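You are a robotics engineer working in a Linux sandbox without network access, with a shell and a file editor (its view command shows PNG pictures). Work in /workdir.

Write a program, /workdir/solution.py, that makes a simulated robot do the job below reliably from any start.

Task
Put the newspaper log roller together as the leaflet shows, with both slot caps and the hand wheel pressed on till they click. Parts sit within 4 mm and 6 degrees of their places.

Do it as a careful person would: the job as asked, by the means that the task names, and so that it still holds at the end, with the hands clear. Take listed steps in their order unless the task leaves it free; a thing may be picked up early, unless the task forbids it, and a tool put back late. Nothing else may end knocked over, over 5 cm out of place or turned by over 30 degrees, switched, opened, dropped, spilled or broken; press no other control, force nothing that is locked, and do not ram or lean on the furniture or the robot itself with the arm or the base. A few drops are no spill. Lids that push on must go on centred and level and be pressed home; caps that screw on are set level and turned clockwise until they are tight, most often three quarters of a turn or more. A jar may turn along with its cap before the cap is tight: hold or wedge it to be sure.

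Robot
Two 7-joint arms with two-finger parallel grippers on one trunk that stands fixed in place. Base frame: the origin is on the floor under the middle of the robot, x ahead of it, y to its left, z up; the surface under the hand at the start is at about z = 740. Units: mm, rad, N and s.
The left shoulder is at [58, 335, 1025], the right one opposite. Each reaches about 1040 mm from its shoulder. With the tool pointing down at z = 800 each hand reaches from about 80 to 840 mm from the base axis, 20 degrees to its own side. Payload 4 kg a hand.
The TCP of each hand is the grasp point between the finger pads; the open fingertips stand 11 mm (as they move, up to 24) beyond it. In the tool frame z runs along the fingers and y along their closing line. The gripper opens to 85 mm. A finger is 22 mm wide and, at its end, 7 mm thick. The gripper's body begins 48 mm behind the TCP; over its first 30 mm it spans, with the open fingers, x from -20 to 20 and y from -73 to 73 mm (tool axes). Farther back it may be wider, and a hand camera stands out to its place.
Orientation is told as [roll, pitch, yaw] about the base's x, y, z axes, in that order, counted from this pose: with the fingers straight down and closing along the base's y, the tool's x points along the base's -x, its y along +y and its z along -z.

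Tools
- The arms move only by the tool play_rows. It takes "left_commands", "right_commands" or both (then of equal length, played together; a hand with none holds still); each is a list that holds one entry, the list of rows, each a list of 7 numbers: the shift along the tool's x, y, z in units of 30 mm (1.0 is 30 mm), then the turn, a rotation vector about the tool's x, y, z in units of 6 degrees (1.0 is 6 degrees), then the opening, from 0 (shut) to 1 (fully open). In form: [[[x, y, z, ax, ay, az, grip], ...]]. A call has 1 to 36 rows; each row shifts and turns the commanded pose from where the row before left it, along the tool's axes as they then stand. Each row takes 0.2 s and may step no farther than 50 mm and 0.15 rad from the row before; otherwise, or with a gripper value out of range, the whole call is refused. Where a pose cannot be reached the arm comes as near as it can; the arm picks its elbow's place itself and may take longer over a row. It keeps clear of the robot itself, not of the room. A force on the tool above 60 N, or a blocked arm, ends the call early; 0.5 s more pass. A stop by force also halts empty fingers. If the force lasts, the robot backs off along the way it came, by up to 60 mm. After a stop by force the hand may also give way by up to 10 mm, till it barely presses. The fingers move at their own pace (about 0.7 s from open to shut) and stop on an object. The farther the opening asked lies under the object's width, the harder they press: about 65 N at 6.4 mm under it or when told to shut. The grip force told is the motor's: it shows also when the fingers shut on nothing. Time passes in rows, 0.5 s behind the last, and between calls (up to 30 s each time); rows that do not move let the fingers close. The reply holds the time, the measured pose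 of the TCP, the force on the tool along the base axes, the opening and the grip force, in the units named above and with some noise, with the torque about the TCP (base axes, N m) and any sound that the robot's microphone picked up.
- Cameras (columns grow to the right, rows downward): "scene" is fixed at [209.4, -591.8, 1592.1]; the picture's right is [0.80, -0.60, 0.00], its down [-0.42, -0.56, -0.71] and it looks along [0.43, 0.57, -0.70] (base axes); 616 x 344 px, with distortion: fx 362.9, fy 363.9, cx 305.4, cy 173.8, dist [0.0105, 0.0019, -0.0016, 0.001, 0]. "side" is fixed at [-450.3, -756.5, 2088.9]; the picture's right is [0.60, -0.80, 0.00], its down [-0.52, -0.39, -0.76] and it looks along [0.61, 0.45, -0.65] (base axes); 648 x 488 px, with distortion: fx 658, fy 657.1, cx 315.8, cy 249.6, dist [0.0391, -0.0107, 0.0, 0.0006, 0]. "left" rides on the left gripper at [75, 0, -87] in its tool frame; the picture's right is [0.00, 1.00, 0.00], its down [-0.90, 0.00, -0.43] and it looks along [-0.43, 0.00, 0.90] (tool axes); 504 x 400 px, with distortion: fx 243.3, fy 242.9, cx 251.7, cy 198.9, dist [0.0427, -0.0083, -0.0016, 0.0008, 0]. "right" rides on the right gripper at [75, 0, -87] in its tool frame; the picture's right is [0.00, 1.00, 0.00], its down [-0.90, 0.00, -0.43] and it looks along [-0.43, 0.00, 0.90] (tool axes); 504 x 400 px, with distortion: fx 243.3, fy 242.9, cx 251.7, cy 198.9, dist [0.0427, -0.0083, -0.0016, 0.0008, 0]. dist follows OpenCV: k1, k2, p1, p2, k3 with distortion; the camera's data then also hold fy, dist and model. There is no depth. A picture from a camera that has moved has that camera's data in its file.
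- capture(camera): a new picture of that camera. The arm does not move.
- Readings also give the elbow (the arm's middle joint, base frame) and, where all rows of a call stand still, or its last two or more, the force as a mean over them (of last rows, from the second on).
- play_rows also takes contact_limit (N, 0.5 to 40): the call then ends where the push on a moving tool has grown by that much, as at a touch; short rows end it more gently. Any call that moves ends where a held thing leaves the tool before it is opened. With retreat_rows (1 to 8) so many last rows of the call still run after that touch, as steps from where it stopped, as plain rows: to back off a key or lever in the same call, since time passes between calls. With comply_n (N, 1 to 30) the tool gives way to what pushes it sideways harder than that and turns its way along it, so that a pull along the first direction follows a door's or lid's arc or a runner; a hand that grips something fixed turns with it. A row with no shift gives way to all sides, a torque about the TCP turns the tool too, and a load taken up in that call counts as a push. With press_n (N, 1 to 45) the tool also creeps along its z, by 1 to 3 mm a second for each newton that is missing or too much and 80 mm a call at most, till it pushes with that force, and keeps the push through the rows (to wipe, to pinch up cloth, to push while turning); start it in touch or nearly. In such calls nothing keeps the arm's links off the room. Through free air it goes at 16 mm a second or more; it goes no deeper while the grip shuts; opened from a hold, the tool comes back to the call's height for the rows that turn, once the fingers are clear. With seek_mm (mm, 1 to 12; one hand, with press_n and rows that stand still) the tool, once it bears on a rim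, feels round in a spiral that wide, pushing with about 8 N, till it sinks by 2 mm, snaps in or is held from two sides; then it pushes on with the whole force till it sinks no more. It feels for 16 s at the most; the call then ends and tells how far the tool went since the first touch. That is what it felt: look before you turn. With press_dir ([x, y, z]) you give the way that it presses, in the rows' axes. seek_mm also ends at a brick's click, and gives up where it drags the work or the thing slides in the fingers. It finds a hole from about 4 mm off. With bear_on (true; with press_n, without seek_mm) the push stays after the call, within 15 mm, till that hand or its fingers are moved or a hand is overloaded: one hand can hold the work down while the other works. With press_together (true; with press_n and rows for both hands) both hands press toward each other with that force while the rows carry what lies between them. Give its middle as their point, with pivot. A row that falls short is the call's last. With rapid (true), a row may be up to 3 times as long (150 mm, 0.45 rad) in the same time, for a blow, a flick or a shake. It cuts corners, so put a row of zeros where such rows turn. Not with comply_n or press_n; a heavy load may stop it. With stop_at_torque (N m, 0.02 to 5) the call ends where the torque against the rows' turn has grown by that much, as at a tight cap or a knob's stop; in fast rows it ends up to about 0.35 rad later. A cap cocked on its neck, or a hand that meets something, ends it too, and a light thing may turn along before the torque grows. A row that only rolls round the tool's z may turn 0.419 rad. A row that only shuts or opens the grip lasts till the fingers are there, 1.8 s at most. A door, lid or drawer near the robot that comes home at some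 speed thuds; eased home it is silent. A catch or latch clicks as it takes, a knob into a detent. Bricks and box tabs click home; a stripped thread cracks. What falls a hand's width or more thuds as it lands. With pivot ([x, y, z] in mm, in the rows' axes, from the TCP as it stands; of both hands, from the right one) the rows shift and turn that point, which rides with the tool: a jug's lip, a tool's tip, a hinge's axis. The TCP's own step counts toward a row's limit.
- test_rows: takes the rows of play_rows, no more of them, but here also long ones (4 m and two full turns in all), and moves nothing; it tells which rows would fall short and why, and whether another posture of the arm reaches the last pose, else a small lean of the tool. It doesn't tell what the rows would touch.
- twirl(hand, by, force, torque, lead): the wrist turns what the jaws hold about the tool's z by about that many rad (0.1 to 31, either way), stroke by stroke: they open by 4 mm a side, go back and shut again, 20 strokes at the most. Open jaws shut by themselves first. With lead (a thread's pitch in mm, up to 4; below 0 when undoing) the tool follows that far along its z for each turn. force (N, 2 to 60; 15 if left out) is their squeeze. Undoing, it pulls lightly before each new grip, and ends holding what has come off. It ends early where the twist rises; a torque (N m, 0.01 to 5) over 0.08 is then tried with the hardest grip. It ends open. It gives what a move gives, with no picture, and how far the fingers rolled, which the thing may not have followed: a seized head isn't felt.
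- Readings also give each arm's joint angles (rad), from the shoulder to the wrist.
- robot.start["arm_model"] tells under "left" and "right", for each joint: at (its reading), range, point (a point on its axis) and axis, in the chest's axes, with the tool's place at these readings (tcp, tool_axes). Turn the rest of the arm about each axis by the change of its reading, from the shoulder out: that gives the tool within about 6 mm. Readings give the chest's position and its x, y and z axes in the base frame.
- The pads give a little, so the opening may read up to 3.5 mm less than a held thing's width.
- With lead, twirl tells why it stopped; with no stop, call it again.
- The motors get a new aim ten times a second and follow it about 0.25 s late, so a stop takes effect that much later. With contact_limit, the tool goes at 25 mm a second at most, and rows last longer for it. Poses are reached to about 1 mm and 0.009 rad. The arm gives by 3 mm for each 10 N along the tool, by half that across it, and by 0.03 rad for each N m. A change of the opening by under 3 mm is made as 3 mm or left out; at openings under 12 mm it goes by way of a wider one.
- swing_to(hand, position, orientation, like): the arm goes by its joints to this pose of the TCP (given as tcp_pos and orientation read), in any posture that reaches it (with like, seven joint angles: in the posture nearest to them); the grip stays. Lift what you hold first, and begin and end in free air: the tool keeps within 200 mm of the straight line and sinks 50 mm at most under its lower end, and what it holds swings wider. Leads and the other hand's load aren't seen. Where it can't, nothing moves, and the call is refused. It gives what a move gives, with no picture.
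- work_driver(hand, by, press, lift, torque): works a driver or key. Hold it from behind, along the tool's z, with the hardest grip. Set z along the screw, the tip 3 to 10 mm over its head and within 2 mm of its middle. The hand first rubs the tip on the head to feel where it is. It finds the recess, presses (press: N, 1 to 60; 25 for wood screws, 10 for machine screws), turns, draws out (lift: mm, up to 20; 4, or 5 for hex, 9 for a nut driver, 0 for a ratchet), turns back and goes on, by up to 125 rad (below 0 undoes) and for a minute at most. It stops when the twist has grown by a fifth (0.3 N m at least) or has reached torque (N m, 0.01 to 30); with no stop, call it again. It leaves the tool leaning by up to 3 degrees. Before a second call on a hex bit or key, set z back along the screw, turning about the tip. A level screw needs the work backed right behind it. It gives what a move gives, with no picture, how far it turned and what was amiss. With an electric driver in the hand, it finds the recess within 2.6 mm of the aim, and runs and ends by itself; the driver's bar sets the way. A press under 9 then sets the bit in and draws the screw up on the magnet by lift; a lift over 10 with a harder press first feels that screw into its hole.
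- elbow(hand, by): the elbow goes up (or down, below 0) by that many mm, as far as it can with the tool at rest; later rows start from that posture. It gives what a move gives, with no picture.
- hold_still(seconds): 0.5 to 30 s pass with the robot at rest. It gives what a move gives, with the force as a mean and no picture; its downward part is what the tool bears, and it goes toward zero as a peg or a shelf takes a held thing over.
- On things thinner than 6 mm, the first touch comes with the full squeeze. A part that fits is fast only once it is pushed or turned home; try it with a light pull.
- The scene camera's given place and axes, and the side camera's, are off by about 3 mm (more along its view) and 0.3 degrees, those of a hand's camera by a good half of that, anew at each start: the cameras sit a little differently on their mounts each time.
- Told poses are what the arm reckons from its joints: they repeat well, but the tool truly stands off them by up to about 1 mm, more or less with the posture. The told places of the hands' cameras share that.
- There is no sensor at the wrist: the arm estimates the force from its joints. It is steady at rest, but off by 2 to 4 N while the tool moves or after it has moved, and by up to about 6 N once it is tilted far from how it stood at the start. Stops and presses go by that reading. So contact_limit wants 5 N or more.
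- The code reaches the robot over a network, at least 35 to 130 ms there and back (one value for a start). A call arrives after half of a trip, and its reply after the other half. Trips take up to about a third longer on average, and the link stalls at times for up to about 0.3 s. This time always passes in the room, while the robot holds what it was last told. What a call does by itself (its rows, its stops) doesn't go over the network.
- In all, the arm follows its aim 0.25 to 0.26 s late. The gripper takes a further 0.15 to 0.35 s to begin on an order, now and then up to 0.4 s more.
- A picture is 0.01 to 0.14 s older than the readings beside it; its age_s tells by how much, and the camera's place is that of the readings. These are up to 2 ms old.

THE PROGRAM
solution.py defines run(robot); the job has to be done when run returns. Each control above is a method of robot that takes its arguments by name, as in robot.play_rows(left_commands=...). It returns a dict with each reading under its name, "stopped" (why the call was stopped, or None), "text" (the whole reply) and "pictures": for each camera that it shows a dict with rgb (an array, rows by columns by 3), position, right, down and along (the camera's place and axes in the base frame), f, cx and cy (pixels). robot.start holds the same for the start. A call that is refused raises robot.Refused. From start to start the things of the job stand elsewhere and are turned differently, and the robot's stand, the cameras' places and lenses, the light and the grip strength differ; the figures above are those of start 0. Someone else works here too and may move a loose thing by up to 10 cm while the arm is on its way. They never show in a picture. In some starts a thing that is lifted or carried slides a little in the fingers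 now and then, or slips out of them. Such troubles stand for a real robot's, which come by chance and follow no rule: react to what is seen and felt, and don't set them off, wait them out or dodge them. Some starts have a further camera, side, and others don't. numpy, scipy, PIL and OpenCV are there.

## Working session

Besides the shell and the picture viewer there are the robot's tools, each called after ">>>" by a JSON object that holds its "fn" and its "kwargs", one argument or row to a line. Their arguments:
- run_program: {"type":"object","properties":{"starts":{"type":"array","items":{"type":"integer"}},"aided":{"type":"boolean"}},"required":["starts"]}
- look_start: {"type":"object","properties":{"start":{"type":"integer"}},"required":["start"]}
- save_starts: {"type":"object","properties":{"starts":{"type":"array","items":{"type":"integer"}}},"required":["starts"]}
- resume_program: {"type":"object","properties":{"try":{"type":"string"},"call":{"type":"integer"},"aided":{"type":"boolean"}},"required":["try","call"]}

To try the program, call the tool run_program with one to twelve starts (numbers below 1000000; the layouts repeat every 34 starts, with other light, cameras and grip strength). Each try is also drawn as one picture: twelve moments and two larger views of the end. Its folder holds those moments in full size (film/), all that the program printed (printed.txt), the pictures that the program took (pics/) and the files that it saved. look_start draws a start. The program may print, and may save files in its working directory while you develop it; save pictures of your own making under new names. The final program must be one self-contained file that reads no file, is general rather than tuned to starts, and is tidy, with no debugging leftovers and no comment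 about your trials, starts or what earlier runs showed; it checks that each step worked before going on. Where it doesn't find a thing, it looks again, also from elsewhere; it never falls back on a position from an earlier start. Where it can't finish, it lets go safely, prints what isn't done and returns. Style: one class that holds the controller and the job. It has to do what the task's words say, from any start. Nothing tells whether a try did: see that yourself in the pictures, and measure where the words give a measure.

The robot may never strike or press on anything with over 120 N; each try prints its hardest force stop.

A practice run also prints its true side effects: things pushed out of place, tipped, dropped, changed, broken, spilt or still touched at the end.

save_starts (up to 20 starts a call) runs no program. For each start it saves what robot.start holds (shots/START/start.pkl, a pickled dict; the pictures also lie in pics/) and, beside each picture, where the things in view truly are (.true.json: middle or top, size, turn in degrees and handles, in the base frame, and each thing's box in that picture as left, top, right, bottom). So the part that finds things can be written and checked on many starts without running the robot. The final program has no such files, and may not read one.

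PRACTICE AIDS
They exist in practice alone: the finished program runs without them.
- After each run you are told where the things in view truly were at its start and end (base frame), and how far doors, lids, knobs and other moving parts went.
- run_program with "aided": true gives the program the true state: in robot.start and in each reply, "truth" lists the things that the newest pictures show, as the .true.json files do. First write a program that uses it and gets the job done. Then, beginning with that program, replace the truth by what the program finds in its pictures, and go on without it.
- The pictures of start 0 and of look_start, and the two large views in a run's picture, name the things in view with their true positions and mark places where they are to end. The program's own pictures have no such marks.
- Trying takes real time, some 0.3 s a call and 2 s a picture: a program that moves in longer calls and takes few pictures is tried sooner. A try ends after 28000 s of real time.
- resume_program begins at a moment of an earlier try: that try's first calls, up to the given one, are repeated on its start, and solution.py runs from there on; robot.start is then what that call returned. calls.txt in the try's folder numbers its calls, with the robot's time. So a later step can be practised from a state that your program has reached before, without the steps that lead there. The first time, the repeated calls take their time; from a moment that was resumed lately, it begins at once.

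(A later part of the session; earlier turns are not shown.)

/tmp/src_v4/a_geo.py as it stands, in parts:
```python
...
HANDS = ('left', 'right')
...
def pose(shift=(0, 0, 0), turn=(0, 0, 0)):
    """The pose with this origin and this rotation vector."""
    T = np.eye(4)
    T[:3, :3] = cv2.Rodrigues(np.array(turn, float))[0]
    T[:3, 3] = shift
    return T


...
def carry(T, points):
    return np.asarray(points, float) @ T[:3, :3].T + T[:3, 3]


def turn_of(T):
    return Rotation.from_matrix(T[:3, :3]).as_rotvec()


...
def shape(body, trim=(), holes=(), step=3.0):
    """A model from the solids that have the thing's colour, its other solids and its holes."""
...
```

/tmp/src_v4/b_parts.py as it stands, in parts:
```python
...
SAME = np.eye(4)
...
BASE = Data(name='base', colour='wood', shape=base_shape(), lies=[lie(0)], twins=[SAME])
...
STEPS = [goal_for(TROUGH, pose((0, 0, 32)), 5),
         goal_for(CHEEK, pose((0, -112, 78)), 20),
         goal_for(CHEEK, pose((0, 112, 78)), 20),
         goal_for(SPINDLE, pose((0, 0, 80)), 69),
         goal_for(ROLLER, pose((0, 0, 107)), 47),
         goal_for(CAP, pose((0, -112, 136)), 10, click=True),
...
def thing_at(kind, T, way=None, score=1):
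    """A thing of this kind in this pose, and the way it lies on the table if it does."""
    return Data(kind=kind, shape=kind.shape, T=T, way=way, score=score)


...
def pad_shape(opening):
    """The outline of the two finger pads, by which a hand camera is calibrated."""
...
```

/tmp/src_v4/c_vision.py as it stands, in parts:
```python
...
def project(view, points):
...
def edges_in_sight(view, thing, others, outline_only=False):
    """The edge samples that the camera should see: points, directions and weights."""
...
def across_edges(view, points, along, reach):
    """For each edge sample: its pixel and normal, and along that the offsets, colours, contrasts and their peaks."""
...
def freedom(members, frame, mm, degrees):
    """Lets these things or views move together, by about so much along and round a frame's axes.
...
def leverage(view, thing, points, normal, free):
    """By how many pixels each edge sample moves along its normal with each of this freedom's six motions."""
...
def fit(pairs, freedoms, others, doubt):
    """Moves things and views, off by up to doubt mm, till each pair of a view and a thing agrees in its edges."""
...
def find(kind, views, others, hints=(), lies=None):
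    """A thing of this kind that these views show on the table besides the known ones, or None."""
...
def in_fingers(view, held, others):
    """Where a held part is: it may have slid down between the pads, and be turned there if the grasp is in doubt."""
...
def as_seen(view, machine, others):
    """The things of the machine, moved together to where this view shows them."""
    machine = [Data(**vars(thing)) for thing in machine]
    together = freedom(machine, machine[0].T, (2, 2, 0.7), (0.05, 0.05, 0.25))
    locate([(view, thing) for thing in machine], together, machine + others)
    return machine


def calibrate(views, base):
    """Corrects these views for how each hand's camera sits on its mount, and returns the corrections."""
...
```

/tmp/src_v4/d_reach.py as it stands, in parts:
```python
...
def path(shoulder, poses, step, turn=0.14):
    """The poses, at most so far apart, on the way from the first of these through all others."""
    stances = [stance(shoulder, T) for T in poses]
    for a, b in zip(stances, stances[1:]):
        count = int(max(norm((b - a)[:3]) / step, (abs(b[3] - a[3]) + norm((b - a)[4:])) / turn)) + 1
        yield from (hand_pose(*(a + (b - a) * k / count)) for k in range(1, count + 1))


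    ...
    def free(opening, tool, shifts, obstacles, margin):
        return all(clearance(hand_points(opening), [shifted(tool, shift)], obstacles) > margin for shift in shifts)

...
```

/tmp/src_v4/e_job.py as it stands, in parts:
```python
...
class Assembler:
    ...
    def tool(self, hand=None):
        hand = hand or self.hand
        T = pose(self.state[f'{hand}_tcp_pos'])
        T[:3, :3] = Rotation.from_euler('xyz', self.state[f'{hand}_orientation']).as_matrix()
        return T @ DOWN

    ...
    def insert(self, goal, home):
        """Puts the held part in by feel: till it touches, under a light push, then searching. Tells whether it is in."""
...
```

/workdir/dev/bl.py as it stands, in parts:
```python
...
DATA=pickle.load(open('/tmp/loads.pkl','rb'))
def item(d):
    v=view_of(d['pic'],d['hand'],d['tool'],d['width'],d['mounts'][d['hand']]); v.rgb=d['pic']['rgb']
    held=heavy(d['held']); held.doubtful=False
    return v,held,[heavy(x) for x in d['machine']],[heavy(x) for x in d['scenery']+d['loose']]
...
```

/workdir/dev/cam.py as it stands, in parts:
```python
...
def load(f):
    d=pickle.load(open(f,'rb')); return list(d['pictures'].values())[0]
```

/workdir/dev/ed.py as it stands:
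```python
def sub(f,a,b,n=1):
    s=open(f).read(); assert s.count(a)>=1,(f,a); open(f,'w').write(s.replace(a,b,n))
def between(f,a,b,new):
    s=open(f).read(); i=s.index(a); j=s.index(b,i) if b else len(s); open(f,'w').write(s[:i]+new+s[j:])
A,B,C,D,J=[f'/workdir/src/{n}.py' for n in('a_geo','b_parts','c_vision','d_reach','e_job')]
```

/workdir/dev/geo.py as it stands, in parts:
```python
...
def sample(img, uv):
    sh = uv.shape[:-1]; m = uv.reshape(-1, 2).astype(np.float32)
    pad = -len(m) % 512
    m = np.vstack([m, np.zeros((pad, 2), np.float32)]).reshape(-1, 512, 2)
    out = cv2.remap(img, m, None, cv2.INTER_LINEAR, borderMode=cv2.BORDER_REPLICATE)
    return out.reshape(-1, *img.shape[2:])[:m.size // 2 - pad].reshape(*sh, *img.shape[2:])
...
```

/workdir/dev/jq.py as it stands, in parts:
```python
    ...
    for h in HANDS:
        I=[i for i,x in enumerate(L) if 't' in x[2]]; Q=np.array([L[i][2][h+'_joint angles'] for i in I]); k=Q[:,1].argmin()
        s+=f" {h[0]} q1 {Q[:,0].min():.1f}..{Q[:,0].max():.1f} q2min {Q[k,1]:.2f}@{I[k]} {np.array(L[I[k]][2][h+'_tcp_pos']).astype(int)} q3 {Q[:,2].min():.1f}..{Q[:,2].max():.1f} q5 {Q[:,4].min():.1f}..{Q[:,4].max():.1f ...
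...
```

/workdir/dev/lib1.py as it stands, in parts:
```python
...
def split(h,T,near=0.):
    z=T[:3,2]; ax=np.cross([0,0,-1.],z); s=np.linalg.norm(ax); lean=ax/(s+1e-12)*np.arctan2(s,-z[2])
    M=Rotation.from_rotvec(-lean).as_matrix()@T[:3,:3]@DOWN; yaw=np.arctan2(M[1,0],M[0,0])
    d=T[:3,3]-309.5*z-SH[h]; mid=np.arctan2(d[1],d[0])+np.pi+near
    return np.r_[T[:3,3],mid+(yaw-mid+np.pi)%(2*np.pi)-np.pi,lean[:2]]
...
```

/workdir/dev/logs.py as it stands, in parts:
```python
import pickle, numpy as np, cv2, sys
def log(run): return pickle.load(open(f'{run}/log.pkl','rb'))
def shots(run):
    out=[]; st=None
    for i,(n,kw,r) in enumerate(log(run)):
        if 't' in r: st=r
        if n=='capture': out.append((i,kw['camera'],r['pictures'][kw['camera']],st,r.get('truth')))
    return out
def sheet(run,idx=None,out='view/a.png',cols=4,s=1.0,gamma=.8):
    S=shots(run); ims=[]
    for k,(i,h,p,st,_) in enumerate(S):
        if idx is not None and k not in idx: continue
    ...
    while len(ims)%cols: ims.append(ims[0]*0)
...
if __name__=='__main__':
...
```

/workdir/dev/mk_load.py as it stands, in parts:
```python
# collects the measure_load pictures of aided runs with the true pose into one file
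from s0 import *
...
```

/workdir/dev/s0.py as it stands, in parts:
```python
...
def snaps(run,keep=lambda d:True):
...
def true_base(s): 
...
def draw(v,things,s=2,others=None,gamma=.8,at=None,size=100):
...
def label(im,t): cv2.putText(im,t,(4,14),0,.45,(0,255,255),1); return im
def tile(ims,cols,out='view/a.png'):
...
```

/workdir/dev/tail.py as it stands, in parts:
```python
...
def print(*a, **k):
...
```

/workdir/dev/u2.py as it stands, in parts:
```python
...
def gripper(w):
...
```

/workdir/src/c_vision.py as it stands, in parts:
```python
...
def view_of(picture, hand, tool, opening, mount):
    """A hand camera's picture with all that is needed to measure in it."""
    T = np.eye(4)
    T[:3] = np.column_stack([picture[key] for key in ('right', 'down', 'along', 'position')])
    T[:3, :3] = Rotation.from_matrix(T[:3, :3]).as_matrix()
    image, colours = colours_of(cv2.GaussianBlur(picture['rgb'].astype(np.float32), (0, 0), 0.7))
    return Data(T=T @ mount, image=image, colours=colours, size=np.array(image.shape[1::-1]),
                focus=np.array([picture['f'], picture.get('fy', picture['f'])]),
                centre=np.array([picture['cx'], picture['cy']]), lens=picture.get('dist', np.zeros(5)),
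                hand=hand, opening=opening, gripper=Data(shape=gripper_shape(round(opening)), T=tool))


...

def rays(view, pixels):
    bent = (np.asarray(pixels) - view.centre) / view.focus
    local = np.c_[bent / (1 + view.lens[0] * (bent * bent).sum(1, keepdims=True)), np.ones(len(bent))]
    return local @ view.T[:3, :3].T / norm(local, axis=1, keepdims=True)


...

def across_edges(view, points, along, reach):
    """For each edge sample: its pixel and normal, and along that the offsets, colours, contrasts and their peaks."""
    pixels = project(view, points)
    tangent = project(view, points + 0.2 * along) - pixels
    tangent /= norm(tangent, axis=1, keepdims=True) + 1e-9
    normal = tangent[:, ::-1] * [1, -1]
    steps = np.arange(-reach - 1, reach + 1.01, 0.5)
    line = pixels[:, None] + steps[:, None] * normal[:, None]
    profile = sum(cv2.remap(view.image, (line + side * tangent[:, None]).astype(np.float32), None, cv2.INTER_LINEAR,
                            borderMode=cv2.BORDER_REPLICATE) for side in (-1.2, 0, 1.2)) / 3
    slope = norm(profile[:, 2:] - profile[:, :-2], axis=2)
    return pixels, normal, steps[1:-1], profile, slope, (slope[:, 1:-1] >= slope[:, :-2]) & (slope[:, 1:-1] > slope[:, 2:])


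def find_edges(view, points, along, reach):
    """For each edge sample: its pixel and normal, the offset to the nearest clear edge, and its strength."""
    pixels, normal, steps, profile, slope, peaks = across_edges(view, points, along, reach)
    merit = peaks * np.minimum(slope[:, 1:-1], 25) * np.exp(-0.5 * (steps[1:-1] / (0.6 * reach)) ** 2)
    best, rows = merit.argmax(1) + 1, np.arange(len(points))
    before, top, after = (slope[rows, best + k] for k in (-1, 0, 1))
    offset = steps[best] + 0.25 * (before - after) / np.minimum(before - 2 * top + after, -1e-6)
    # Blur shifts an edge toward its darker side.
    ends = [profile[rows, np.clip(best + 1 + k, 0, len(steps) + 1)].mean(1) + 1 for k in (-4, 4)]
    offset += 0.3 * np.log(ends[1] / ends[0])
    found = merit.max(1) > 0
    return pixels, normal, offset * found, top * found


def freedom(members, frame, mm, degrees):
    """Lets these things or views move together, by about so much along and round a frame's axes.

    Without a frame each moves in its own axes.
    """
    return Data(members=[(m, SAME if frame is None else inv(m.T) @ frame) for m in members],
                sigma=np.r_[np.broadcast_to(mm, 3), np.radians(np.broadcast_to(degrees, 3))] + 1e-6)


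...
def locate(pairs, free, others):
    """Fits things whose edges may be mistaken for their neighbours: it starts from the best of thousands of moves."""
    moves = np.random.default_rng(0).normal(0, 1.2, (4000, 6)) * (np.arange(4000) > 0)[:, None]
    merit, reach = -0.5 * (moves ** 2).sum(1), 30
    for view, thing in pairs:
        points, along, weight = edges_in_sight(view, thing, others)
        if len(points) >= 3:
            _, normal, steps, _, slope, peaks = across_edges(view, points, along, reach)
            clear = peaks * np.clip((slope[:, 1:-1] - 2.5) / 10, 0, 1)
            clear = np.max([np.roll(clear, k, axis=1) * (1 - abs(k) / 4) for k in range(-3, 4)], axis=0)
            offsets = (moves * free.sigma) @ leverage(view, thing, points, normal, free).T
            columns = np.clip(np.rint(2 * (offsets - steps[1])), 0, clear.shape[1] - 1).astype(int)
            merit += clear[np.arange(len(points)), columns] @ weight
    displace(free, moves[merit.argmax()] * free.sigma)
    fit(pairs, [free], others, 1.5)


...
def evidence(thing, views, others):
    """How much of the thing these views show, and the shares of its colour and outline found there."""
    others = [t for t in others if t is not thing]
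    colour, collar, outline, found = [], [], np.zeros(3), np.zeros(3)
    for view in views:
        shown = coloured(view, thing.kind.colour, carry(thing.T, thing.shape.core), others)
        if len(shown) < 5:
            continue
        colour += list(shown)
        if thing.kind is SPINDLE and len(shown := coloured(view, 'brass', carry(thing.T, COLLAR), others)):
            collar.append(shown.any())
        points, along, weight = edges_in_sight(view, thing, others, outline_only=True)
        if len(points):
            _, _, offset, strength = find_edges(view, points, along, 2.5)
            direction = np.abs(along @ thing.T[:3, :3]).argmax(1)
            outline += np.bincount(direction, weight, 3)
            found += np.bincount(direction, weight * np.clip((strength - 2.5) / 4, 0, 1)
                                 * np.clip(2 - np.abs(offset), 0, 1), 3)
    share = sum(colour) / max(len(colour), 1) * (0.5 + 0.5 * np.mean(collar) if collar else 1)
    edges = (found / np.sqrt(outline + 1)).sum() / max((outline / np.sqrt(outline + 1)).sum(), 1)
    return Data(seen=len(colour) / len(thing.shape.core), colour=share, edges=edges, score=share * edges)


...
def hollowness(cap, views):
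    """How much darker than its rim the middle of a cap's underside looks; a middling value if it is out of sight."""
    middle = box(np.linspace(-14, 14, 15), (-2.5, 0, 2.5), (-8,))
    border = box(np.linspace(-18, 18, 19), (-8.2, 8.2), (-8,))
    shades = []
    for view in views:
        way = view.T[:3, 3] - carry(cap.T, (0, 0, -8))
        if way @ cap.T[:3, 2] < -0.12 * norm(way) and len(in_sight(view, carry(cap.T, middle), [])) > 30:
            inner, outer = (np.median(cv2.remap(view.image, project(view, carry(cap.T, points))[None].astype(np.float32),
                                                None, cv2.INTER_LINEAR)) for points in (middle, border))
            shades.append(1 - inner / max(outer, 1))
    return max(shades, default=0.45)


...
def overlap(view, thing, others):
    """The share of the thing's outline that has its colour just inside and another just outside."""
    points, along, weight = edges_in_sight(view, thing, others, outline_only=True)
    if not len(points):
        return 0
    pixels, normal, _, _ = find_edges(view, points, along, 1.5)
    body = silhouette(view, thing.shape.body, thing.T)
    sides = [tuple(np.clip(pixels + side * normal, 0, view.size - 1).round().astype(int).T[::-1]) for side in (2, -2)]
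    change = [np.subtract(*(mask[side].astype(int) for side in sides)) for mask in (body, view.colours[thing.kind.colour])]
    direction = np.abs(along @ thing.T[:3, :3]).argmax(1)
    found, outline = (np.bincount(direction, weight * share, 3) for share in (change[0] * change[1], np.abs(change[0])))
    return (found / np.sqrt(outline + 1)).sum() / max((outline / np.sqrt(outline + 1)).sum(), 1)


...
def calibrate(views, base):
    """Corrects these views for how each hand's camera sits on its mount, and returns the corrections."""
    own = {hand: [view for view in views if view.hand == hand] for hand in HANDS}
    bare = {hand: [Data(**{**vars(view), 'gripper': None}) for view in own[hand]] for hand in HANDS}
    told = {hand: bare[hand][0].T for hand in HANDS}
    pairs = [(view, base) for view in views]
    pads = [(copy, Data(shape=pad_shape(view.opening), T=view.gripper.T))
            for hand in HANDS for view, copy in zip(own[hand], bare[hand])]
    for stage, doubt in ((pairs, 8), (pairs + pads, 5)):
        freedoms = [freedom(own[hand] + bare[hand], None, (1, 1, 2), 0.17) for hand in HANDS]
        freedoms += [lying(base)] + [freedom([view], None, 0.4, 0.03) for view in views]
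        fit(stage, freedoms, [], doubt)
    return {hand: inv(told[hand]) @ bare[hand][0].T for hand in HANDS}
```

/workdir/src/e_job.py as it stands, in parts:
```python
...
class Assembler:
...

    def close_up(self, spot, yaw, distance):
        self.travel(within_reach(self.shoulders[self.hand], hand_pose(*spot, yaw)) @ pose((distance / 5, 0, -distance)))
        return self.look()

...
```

```bash
cd /workdir && python3 - <<'E'
import pickle,numpy as np
np.set_printoptions(suppress=True,precision=1,linewidth=200,formatter={'float':lambda x:f'{x:5.1f}'})
R=pickle.load(open('/tmp/bl.pkl','rb'))
for r in R:
    if 'cheek' in r['kind'] and np.abs(r['e'][:2]).max()>1.3 and r['tilt']<3: print(r['i'],r['run'],'rel',r['e'],'own',r['own'],'base',r['bt'],'b0',r['b0'],'est',r['shift'],'true',r['shift']-r['own'],'z',r['tool'][:3,2],'x',r['tool'][:3,0],round(r['score'],2))
E
cat dev/w4.py
```

```text
6 019_10 rel [  1.7  -0.5   0.8] own [  1.9  -0.2   1.3] base [  0.6   0.4   0.4] b0 [ -0.2   0.1   0.0] est [  0.8  -0.3   0.9] true [ -1.2  -0.1  -0.5] z [  0.1   0.0  -1.0] x [  1.0   0.0   0.1] 0.82
66 019_11 rel [ -1.7   0.1   0.3] own [ -0.4   0.4   0.0] base [  1.7   0.2  -0.3] b0 [  1.2  -0.1   0.0] est [ -0.0   0.4  -0.2] true [  0.4   0.1  -0.3] z [  0.1  -0.0  -1.0] x [  1.0  -0.0   0.1] 0.85
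74 019_6 rel [ -0.6  -1.6   1.1] own [ -0.0   0.8   1.1] base [  0.3   2.3  -0.0] b0 [  0.1   1.7   0.0] est [  0.5  -0.0   1.4] true [  0.5  -0.8   0.3] z [  0.2   0.0  -1.0] x [  1.0   0.0   0.2] 0.78
89 020_13 rel [  1.6  -1.3   0.7] own [  0.2  -0.2   1.9] base [ -1.2   1.1   1.3] b0 [ -1.3   1.0   0.0] est [ -0.2   0.3   1.1] true [ -0.3   0.5  -0.9] z [  0.4  -0.0  -0.9] x [  0.9   0.0   0.4] 0.92
112 020_14 rel [  2.4  -0.0   4.0] own [  2.3   0.3   2.9] base [  0.3   0.3  -1.1] b0 [  1.4  -0.3   0.0] est [  1.8  -0.5 -18.4] true [ -0.6  -0.8 -21.3] z [  0.3   0.0  -0.9] x [  0.9   0.0   0.3] 0.94
113 020_14 rel [  1.8   0.1   3.3] own [  2.1   0.4   2.7] base [  0.3   0.3  -0.6] b0 [  1.4  -0.3   0.0] est [  1.9  -0.5 -18.0] true [ -0.2  -0.9 -20.7] z [  0.3   0.0  -0.9] x [  0.9   0.0   0.3] 0.94
143 020_15 rel [  1.6  -1.4   3.2] own [  1.1  -1.0   2.0] base [ -0.2   0.3  -1.2] b0 [  0.3   0.3   0.0] est [ -0.2  -0.1  -0.7] true [ -1.3   0.9  -2.7] z [  0.2  -0.0  -1.0] x [  1.0  -0.0   0.2] 0.85
184 020_17 rel [  2.6   0.1  -4.5] own [ -2.8   1.4  -4.9] base [ -4.4   1.3  -0.5] b0 [  0.0  -0.3   0.0] est [ -3.2   0.8 -10.6] true [ -0.4  -0.6  -5.7] z [  0.2  -0.0  -1.0] x [  1.0  -0.0   0.2] 0.77
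185 020_17 rel [  1.7   0.2   0.9] own [ -0.8   2.0   0.2] base [ -2.5   1.7  -0.8] b0 [  0.0  -0.3   0.0] est [ -1.2   1.4  -5.8] true [ -0.5  -0.6  -6.0] z [  0.2   0.0  -1.0] x [  1.0  -0.0   0.2] 0.88
189 020_17 rel [  4.0  -1.5   2.0] own [ -0.3   0.7   0.6] base [ -4.4   2.2  -1.4] b0 [  0.0  -0.3   0.0] est [  1.1   0.7   0.4] true [  1.4  -0.0  -0.2] z [ -0.0   0.0  -1.0] x [  1.0  -0.0  -0.0] 0.83
207 020_18 rel [  2.3   0.9   2.5] own [ -0.5  -1.8   0.8] base [ -2.8  -2.6  -1.5] b0 [  0.4   1.3   0.0] est [ -0.3  -1.5  -0.4] true [  0.1   0.3  -1.2] z [  0.5  -0.0  -0.9] x [  0.9   0.0   0.5] 0.71
212 020_18 rel [ -1.5   1.4 -15.4] own [ -2.5   0.2 -16.8] base [ -1.4  -1.2  -1.5] b0 [  0.4   1.3   0.0] est [  3.2   0.5 -18.7] true [  5.7   0.3  -1.9] z [  0.4   0.0  -0.9] x [  0.9   0.0   0.4] 0.34
213 020_18 rel [ -7.3   2.0  -1.8] own [ -8.7  -0.4  -3.8] base [ -1.1  -2.5  -2.1] b0 [  0.4   1.3   0.0] est [ -2.9  -0.9  -4.7] true [  5.8  -0.5  -1.0] z [  0.4   0.0  -0.9] x [  0.9   0.0   0.4] 0.47
214 020_18 rel [ -8.5  -0.0  -2.7] own [-10.3  -1.1  -4.6] base [ -1.7  -1.2  -2.0] b0 [  0.4   1.3   0.0] est [ -4.0  -0.8  -5.5] true [  6.3   0.4  -0.9] z [  0.4   0.0  -0.9] x [  0.9   0.0   0.4] 0.57
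216 020_18 rel [  2.8   0.9   2.0] own [  0.9  -1.4   1.2] base [ -1.5  -2.2  -0.9] b0 [  0.4   1.3   0.0] est [  1.8  -0.8   1.3] true [  0.9   0.6   0.1] z [  0.0   0.0  -1.0] x [  1.0   0.0   0.0] 0.68
233 020_19 rel [  1.9  -0.8   0.2] own [  1.6  -2.1   0.1] base [  0.6  -1.3  -0.1] b0 [  0.3   1.1   0.0] est [  1.1   0.2  -1.4] true [ -0.4   2.3  -1.5] z [  0.3  -0.0  -1.0] x [  1.0   0.0   0.3] 0.85
234 020_19 rel [  1.4   0.0  -0.4] own [  1.4  -1.8   0.7] base [  0.8  -1.9   0.9] b0 [  0.3   1.1   0.0] est [  0.8   0.1   0.1] true [ -0.5   1.9  -0.6] z [  0.3   0.0  -1.0] x [  1.0   0.0   0.3] 0.81
294 020_22 rel [  0.5  -1.3   1.7] own [  1.2  -0.2   2.5] base [  0.8   1.1   0.8] b0 [  0.8   0.8   0.0] est [ -0.3   0.2   3.8] true [ -1.6   0.4   1.3] z [  0.3  -0.0  -1.0] x [  1.0   0.0   0.3] 0.91
297 020_22 rel [  1.4  -0.9   3.9] own [  1.3  -0.7   3.0] base [  0.2   0.3  -1.1] b0 [  0.8   0.8   0.0] est [ -1.5  -0.4   1.9] true [ -2.8   0.3  -1.1] z [  0.3   0.0  -1.0] x [  1.0   0.0   0.3] 0.81
from bl import *
ims=[]; Z=int(sys.argv[1]); R=int(sys.argv[2])
for i in map(int,sys.argv[4:]):
    d=DATA[i]; v,held,machine,o=item(d); p=in_fingers(v,held,o); m=as_seen(v,machine,o+[p])
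    print(i,d['run'],p.T[:3,3],d['true']['centre'],m[0].T[:3,3]-d['base'], (inv(d['tool'])@p.T@inv(held.gripped[0]))[:3,3],round(p.score,2))
    ims.append(label(draw(v,[p],Z,at=carry(d['tool'],(6,0,10)),size=R,gamma=.6),str(i)))
tile(ims,int(sys.argv[3]))
```

```bash
cd /workdir && cat > dev/w5.py <<'E'
from bl import *
ims=[]
for i in map(int,sys.argv[1:]):
    d=DATA[i]; v,held,machine,o=item(d); p=in_fingers(v,held,o); m=as_seen(v,machine,o+[p])
    M=d['mounts'][d['hand']]
    print(i,d['run'],d['hand'],M[:3,3],np.degrees(turn_of(M)).round(2)*10,m[0].T[:3,3]-d['base'],np.degrees(turn_of(m[0].T)).round(2)*10)
    ims.append(label(draw(v,[p]+m,2,gamma=.8)[:640,100:900],str(i)))
tile(ims,2)
E
python3 dev/w5.py 184 189 207 216
```

```text
184 020_17 left [-0.2 -0.4 -0.4] [-0.6  1.1  1.8] [-4.4  1.3 -0.5] [-0.4 -0.8 -4.9]
189 020_17 left [-0.2 -0.4 -0.4] [-0.6  1.1  1.8] [-4.4  2.2 -1.4] [-0.1 -0.4 -0.8]
207 020_18 left [-1.2 -1.4  3. ] [-2.   2.4 -0.4] [-2.8 -2.6 -1.5] [ 0.8 -0.1  0.2]
216 020_18 left [-1.2 -1.4  3. ] [-2.   2.4 -0.4] [-1.5 -2.2 -0.9] [ 1.1 -0.8  1.4]
```

View /workdir/view/a.png

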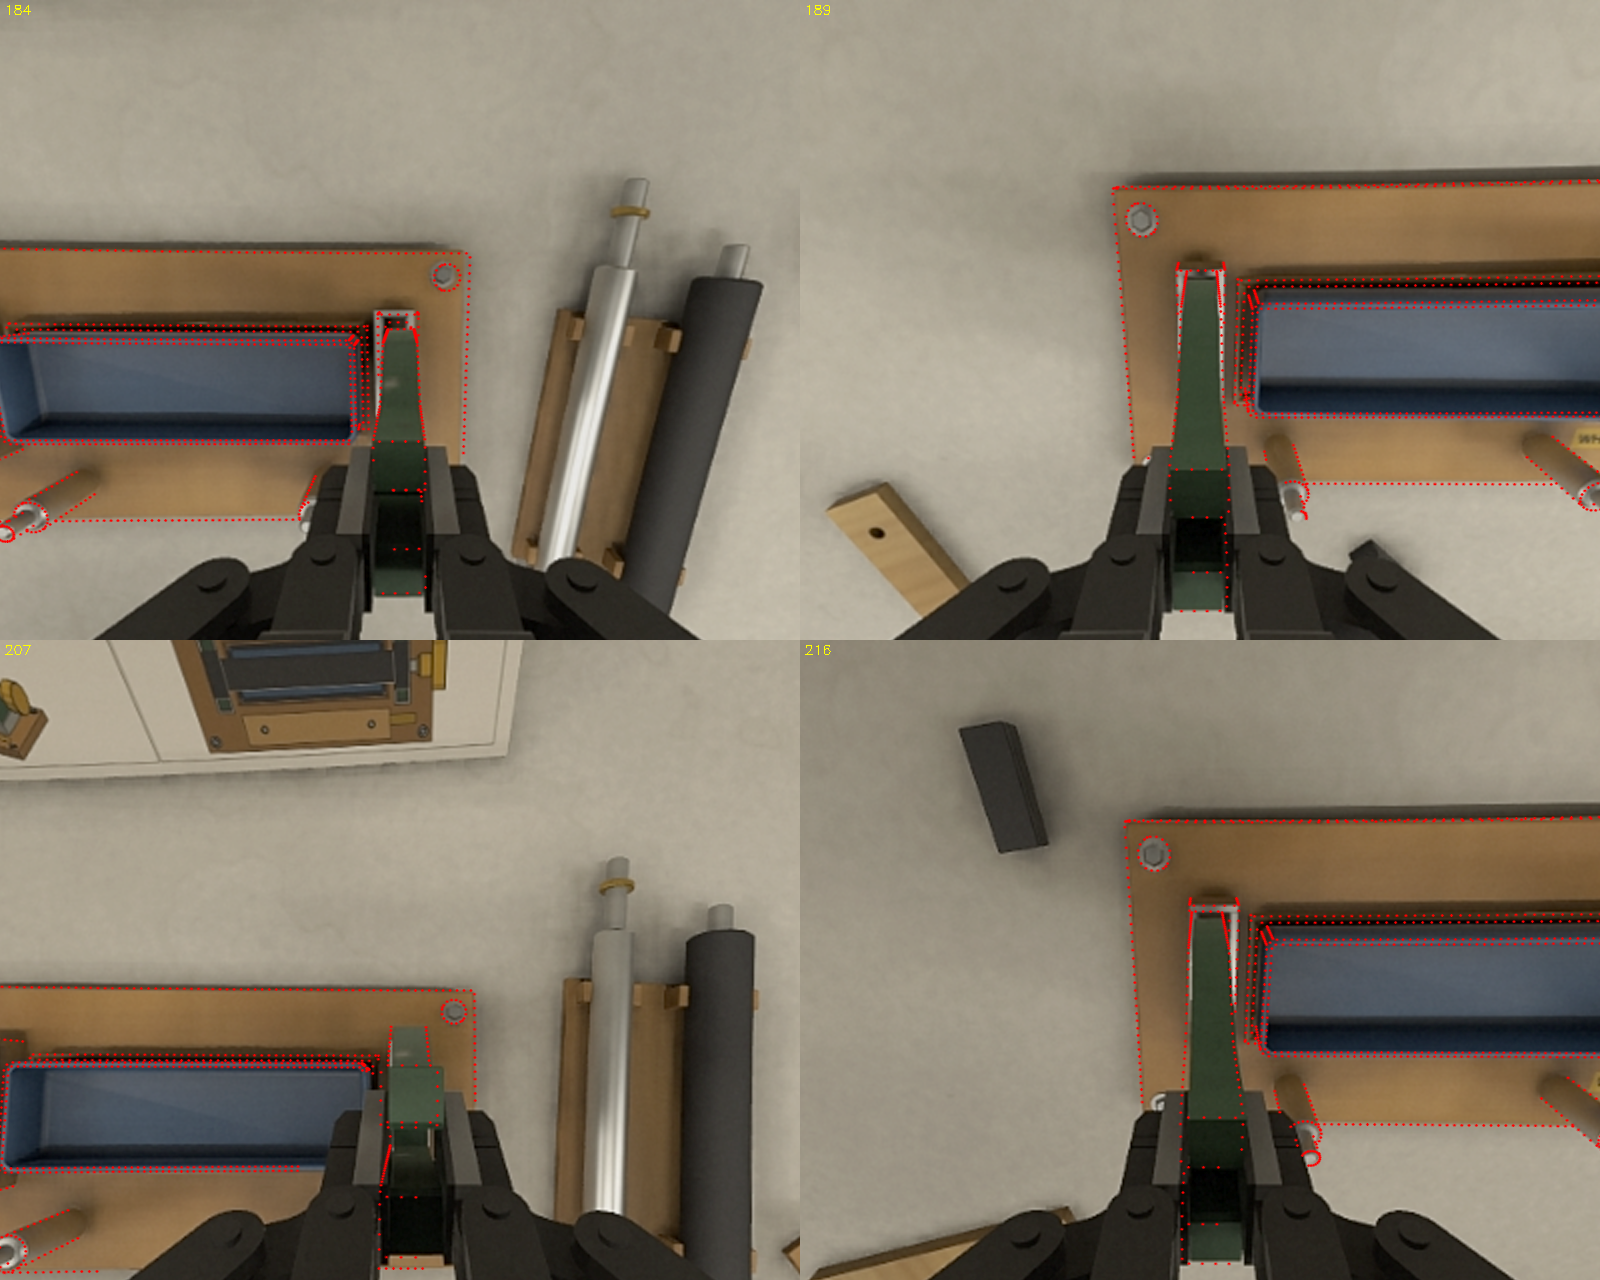

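```bash
cd /workdir && cat > /tmp/c1.py <<'E'
import sys; sys.path.insert(0,'dev')
from s0 import *
np.set_printoptions(precision=2)
for run in sys.argv[1:]:
    run=glob.glob('runs/'+run)[0]
    S=list(snaps(run)); b=true_base(S[-1])
    for hand in HANDS:
        print(run,hand,'mount',S[-1].mounts[hand][:3,3],np.degrees(turn_of(S[-1].mounts[hand])))
        for s in S:
            if s.hand!=hand or s.by not in('survey','measure_load','close_up') or len(s.machine)>3: continue
            v=s.view
            if s.n<10: v.T=v.T@S[-1].mounts[hand]
            m=[thing_at(st.kind,pose(b)@st.T) for st in [Data(kind=BASE,T=SAME)]+STEPS[:max(len(s.machine)-1,0)]]
            o=s.loose+([thing_at(s.held.kind,s.tool@s.held.in_hand)] if s.held else [])
            if len(edges_in_sight(v,m[0],m+o)[0])<100: continue
            f=freedom(m[:1],m[0].T,(5,5,1),(.02,.02,.3)); fit([(v,m[0])],[f],m+o,6)
            print('  ',s.n,s.by,v.T[:3,3].round(0),v.T[:3,2],'base',m[0].T[:3,3]-b,np.degrees(turn_of(m[0].T))[2].round(2),'q',np.round(s.st[hand+'_joint angles'],1))
E
python3 /tmp/c1.py '020*start17'
```

```text
runs/020_start17 left mount [-0.23 -0.37 -0.43] [-0.06  0.11  0.18]
   5 survey [ 559.  430. 1150.] [-0.24 -0.   -0.97] base [ 0.39 -0.36  0.05] 0.01 q [-0.2  0.2  0.   1.6 -0.1  1.1  0.3]
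   6 survey [ 770.  429. 1150.] [-0.13 -0.   -0.99] base [ 0.7   1.61 -0.06] 0.05 q [-0.2  0.7  0.1  0.9 -0.1  1.2  0.2]
   7 survey [ 740.  171. 1151.] [ 0.04 -0.   -1.  ] base [0.85 0.74 0.83] 0.04 q [ 0.4  0.6  0.1  1.2  0.1  0.9 -0.3]
   8 survey [ 570.  110. 1149.] [-0.23  0.   -0.97] base [-0.48 -0.65 -0.67] 0.02 q [ 0.6  0.3  0.1  1.5  0.1  1.2 -0.5]
   9 survey [ 649.  100. 1040.] [-0.08  0.21 -0.97] base [0.39 1.3  0.17] -0.03 q [ 0.1  0.7 -0.3  1.2 -0.   1.1  1. ]
   12 measure_load [640. -66. 919.] [-0.    0.34 -0.94] base [ 0.17  1.69 -3.57] -0.25 q [ 0.4  1.  -0.2  0.9  0.1  1.2  1. ]
   13 measure_load [639. -65. 893.] [-0.    0.34 -0.94] base [-0.22 -0.74 -2.68] -0.37 q [ 0.4  1.1 -0.2  0.9  0.1  1.1  1. ]
   14 close_up [638. -95. 948.] [ 0.    0.44 -0.9 ] base [0.03 0.37 0.14] -0.01 q [ 0.5  1.1 -0.2  0.7  0.2  1.4  1. ]
   17 measure_load [ 690. -114. 1028.] [-0.23 -0.   -0.97] base [ 0.52 -0.84  1.7 ] -0.05 q [ 0.8  1.   0.2  0.6 -0.   1.4 -0.7]
   18 measure_load [ 695. -113. 1007.] [-0.24  0.   -0.97] base [ 0.37 -1.03  1.74] 0.23 q [ 0.8  1.1  0.2  0.6 -0.   1.3 -0.7]
   19 measure_load [ 694. -113. 1006.] [-0.24 -0.   -0.97] base [ 0.69 -0.68  1.5 ] 0.15 q [ 0.8  1.1  0.2  0.6 -0.   1.3 -0.7]
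   20 measure_load [ 694. -113. 1008.] [-0.24 -0.   -0.97] base [ 0.65 -0.71  1.63] 0.09 q [ 0.8  1.1  0.2  0.6 -0.   1.3 -0.7]
   21 close_up [ 715.  -99. 1007.] [-0.31 -0.1  -0.94] base [-0.3   0.54  0.91] 0.48 q [ 0.7  1.1  0.1  0.5 -0.1  1.4 -0.6]
   24 measure_load [ 715.  113. 1013.] [-0.43 -0.01 -0.9 ] base [1.45 1.73 1.05] -0.2 q [ 0.4  0.8  0.1  1.  -0.1  1.3 -0.3]
   25 measure_load [716. 113. 987.] [-0.43  0.   -0.9 ] base [1.05 1.6  2.12] -0.29 q [ 0.4  0.9  0.1  1.  -0.1  1.3 -0.3]
runs/020_start17 right mount [-1.18 -0.26  0.2 ] [-0.01  0.08 -0.02]
   0 survey [ 601. -280. 1151.] [-0.23  0.   -0.97] base [-0.06 -0.07 -0.24] 0.19 q [-0.2  0.3 -0.4  1.5  0.2  1.1 -0.3]
   1 survey [ 770. -299. 1150.] [-0.19 -0.   -0.98] base [-0.03 -0.26 -0.27] -0.07 q [-0.1  0.7 -0.4  0.9  0.3  1.3 -0.2]
   2 survey [ 690.  -61. 1181.] [ 0.25  0.   -0.97] base [-0.3   0.41  0.23] -0.01 q [ 0.5  0.5 -0.2  1.3  0.7  0.8 -0.9]
   3 survey [ 649.    1. 1149.] [-0.23 -0.   -0.97] base [-0.05 -0.83  0.03] 0.06 q [ 0.5  0.7 -0.3  0.9  0.3  1.4 -0.7]
   4 survey [ 650.  -21. 1041.] [-0.08 -0.21 -0.97] base [-0.04  0.09  0.04] -0.02 q [ 0.   0.8 -0.7  1.1  0.4  1.2  0.6]
```

```bash
cd /workdir && cat > /tmp/c2.py <<'E'
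import sys; sys.path.insert(0,'dev')
from bl import *
ims=[]
for i in (189,):
    d=DATA[i]; v,held,machine,o=item(d); p=in_fingers(v,held,o); m=as_seen(v,machine,o+[p])
    print(d['base'],d['call'],d['n'] if 'n' in d else '',[t.T[:3,3] for t in machine],[t.T[:3,3] for t in m],v.T[:3,3])
    ims.append(draw(v,[p]+m,4,gamma=.7)[300:1100,500:1400])
    m2=[Data(**vars(t)) for t in machine]; fit([(v,m2[0])],[freedom(m2,m2[0].T,(5,5,1),(.02,.02,.3))],m2+o+[p],6); print(m2[0].T[:3,3])
    ims.append(draw(v,[p]+m2,4,gamma=.7)[300:1100,500:1400])
tile(ims,2)
E
python3 /tmp/c2.py
```

```text
[640.   0. 740.] 82  [array([640. ,  -0.3, 740. ]), array([640. ,  -0.3, 772. ]), array([ 640. , -112.3,  818. ])] [array([635.6,   2.2, 738.6]), array([635.6,   2.2, 770.6]), array([ 635.4, -109.8,  816.6])] [716.  112.6 986.7]
[641.3   1.5 742.7]
```

View /workdir/view/a.png

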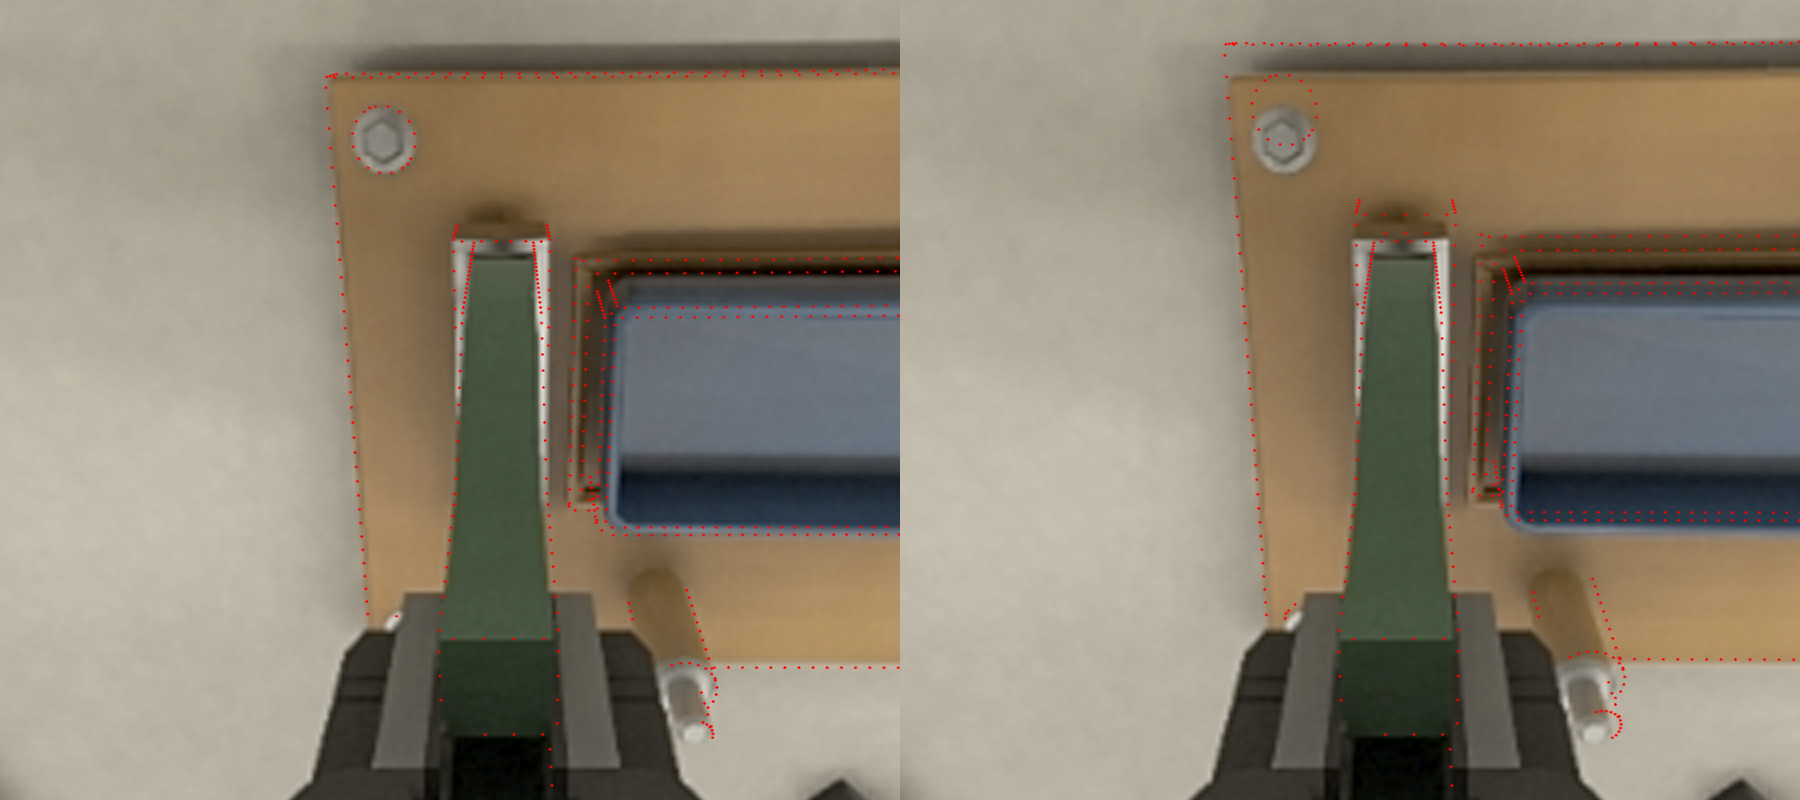

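```bash
cd /workdir && python3 - <<'E'
import sys; sys.path.insert(0,'dev')
from ed import *
between(C,"def across_edges","def freedom",'''def across_edges(view, colour, points, along, reach):
    """The picture on a line across each edge sample, and how likely each step of it is an edge of this colour."""
    pixels = project(view, points)
    tangent = project(view, points + 0.2 * along) - pixels
    tangent /= norm(tangent, axis=1, keepdims=True) + 1e-9
    normal = tangent[:, ::-1] * [1, -1]
    steps = np.arange(-reach - 1, reach + 1.01, 0.5)
    line = pixels[:, None] + steps[:, None] * normal[:, None]
    profile = sum(sample(view.image, line + side * tangent[:, None]) for side in (-1.2, 0, 1.2)) / 3
    slope = norm(profile[:, 2:] - profile[:, :-2], axis=2)
    peaks = (slope[:, 1:-1] >= slope[:, :-2]) & (slope[:, 1:-1] > slope[:, 2:])
    return Data(pixels=pixels, normal=normal, steps=steps[2:-2], profile=profile, slope=slope,
                likely=peaks * sample(view.nearness[colour], line[:, 2:-2]))


def find_edges(view, colour, points, along, reach):
    """For each edge sample: its pixel and normal, the offset to the nearest clear edge, and its strength."""
    line, rows = across_edges(view, colour, points, along, reach), np.arange(len(points))
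    merit = line.likely * np.minimum(line.slope[:, 1:-1], 25) * np.exp(-0.5 * (line.steps / (0.6 * reach)) ** 2)
    best = merit.argmax(1)
    before, top, after = (line.slope[rows, best + k] for k in range(3))
    offset = line.steps[best] + 0.25 * (before - after) / np.minimum(before - 2 * top + after, -1e-6)
    # Blur shifts an edge toward its darker side.
    ends = [line.profile[rows, np.clip(best + k, 0, len(line.steps) + 3)].mean(1) + 1 for k in (-2, 6)]
    offset += 0.3 * np.log(ends[1] / ends[0])
    return line.pixels, line.normal, offset * (merit.max(1) > 0), np.minimum(top, 12.5) * line.likely[rows, best]


''')
sub(C,"def rays(view","""def sample(image, pixels):
    return cv2.remap(image, pixels.astype(np.float32), None, cv2.INTER_LINEAR, borderMode=cv2.BORDER_REPLICATE)


def rays(view""")
sub(C,"    return Data(T=T @ mount, image=image, colours=colours, size","    nearness = {name: cv2.dilate(np.float32(0.3 + 0.7 * mask), np.ones((5, 5))) for name, mask in colours.items()}\n    return Data(T=T @ mount, image=image, colours=colours, nearness=nearness, size")
sub(C,"find_edges(view, points, along, reach)\n            weight","find_edges(view, thing.kind.colour, points, along, reach)\n            weight")
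sub(C,"find_edges(view, points, along, 2.5)","find_edges(view, thing.kind.colour, points, along, 2.5)")
sub(C,"find_edges(view, points, along, 1.5)","find_edges(view, thing.kind.colour, points, along, 1.5)")
between(C,"            _, normal, steps, _, slope, peaks = across_edges","            merit += clear","""            line = across_edges(view, thing.kind.colour, points, along, reach)
            clear = line.likely * np.clip((line.slope[:, 1:-1] - 2.5) / 10, 0, 1)
            clear = np.max([np.roll(clear, k, axis=1) * (1 - abs(k) / 4) for k in range(-3, 4)], axis=0)
            offsets = (moves * free.sigma) @ leverage(view, thing, points, line.normal, free).T
            columns = np.clip(np.rint(2 * (offsets - line.steps[0])), 0, clear.shape[1] - 1).astype(int)
""")
sub(C,"""np.median(cv2.remap(view.image, project(view, carry(cap.T, points))[None].astype(np.float32),
                                                None, cv2.INTER_LINEAR)) for points in (middle, border))""","""np.median(sample(view.image, project(view, carry(cap.T, points))[None]))
                            for points in (middle, border))""")
sub(C,"Data(shape=pad_shape(view.opening), T=view.gripper.T)","thing_at(Data(colour='steel', shape=pad_shape(view.opening)), view.gripper.T)")
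E
cat > dev/cal.py <<'E'
# calibration on the survey of runs; draws pads when asked
from s0 import *
from multiprocessing import Pool
np.set_printoptions(precision=2,formatter={'float':lambda x:f'{x:5.2f}'})
def one(run):
    S=list(snaps(run,lambda d:d['n']<11)); vs=[s.view for s in S[:10]]; b=true_base(S[-1]); t0=time.time()
    base=find(BASE,vs,[]); b0=base.T[:3,3]-b; M=calibrate(vs,base)
    return run,M,base.T[:3,3]-b,np.degrees(turn_of(base.T))[2],S[-1].mounts,time.time()-t0
if __name__=='__main__':
    with Pool(2) as P: R=P.map(one,sorted(r for a in sys.argv[1:] for r in glob.glob(f'runs/{a}*')))
    for run,M,e,yaw,old,dt in R: print(run[5:].ljust(12),'base',e[:2],f'{yaw:5.2f}',*[f"{h[0]} {M[h][:3,3]} {np.degrees(turn_of(M[h]))}" for h in HANDS],f'{dt:.0f}s')
    pickle.dump({r[0][5:8]+'_'+r[0].split('start')[1]:r[1:4] for r in R},open('/tmp/cal.pkl','wb'))
E
python3 dev/cal.py 019 020
cat > /tmp/c3.py <<'E'
import sys; sys.path.insert(0,'dev')
from s0 import *
ims=[]
for run in ('runs/020_start17','runs/020_start18'):
    S=list(snaps(run,lambda d:d['n']<11)); vs=[s.view for s in S[:10]]; base=find(BASE,vs,[]); M=calibrate(vs,base)
    v=vs[8]; g=v.gripper; v.gripper=None; im=draw(v,[Data(shape=pad_shape(v.opening),T=g.T),base],3)
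    ims.append(im[200:1000])
tile(ims,1)
E
python3 /tmp/c3.py
```

```text
019_start10  base [-0.19  0.13] -0.01 l [ 0.44 -0.75 -2.93] [-0.09 -0.21  0.21] r [-1.56 -1.81  0.35] [-0.03  0.14 -0.02] 24s
019_start11  base [ 0.98  0.23] -0.16 l [ 0.16  2.34 -0.17] [ 0.07  0.05 -0.14] r [ 2.26  0.94 -0.03] [ 0.15 -0.31 -0.10] 25s
019_start12  base [-0.06  0.94] -0.02 l [-0.36 -0.02 -1.12] [ 0.02 -0.02  0.11] r [-0.24 -0.36 -0.44] [ 0.04  0.02 -0.05] 23s
019_start6   base [-0.37  0.86]  0.04 l [ 0.24  0.99 -0.58] [ 0.11  0.06  0.03] r [ 0.30  1.03 -0.66] [-0.06  0.17 -0.09] 25s
020_start13  base [-1.35  1.04] -0.02 l [ 0.36 -1.79 -2.41] [-0.33 -0.04  0.03] r [ 0.24 -2.51 -0.29] [-0.21  0.00 -0.17] 30s
020_start14  base [ 1.14 -0.06]  0.09 l [-0.25 -0.26 -1.26] [ 0.08 -0.12  0.25] r [-0.84 -0.22 -2.76] [ 0.11  0.10 -0.13] 28s
020_start15  base [ 0.05  0.14] -0.03 l [ 1.77  0.46 -3.45] [-0.31 -0.00  0.05] r [ 2.22  0.95  0.33] [ 0.04 -0.13 -0.16] 28s
020_start16  base [ 0.16  0.60]  0.01 l [-0.03  1.78 -3.86] [-0.03  0.02  0.07] r [ 1.45  0.55  0.68] [ 0.07  0.05 -0.15] 29s
020_start17  base [-0.08 -0.54]  0.03 l [-0.25 -1.17 -1.19] [-0.11  0.19 -0.05] r [-1.29 -0.28  0.19] [-0.03  0.12 -0.04] 30s
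020_start18  base [ 0.28  1.17]  0.17 l [-0.83 -1.10  3.22] [-0.04  0.00  0.11] r [-1.41 -0.07 -1.20] [ 0.05 -0.03 -0.21] 28s
020_start19  base [ 0.47  0.90] -0.19 l [-0.66  1.00 -0.25] [-0.09 -0.15  0.24] r [ 1.08 -1.11 -1.45] [ 0.03 -0.14  0.10] 30s
020_start20  base [ 0.66 -0.72]  0.01 l [-0.80  1.24 -3.37] [-0.08  0.10 -0.31] r [-0.71 -0.03 -0.31] [ 0.14 -0.04 -0.06] 28s
020_start21  base [ 1.55 -0.00]  0.03 l [ 2.46  0.21 -4.21] [-0.11 -0.12 -0.04] r [ 0.37  2.01 -2.22] [ 0.09  0.07 -0.04] 13s
020_start22  base [ 0.30 -0.35]  0.08 l [ 1.26 -1.40 -2.73] [-0.16  0.00  0.08] r [-1.36  1.20  0.58] [ 0.00  0.32 -0.11] 18s
```

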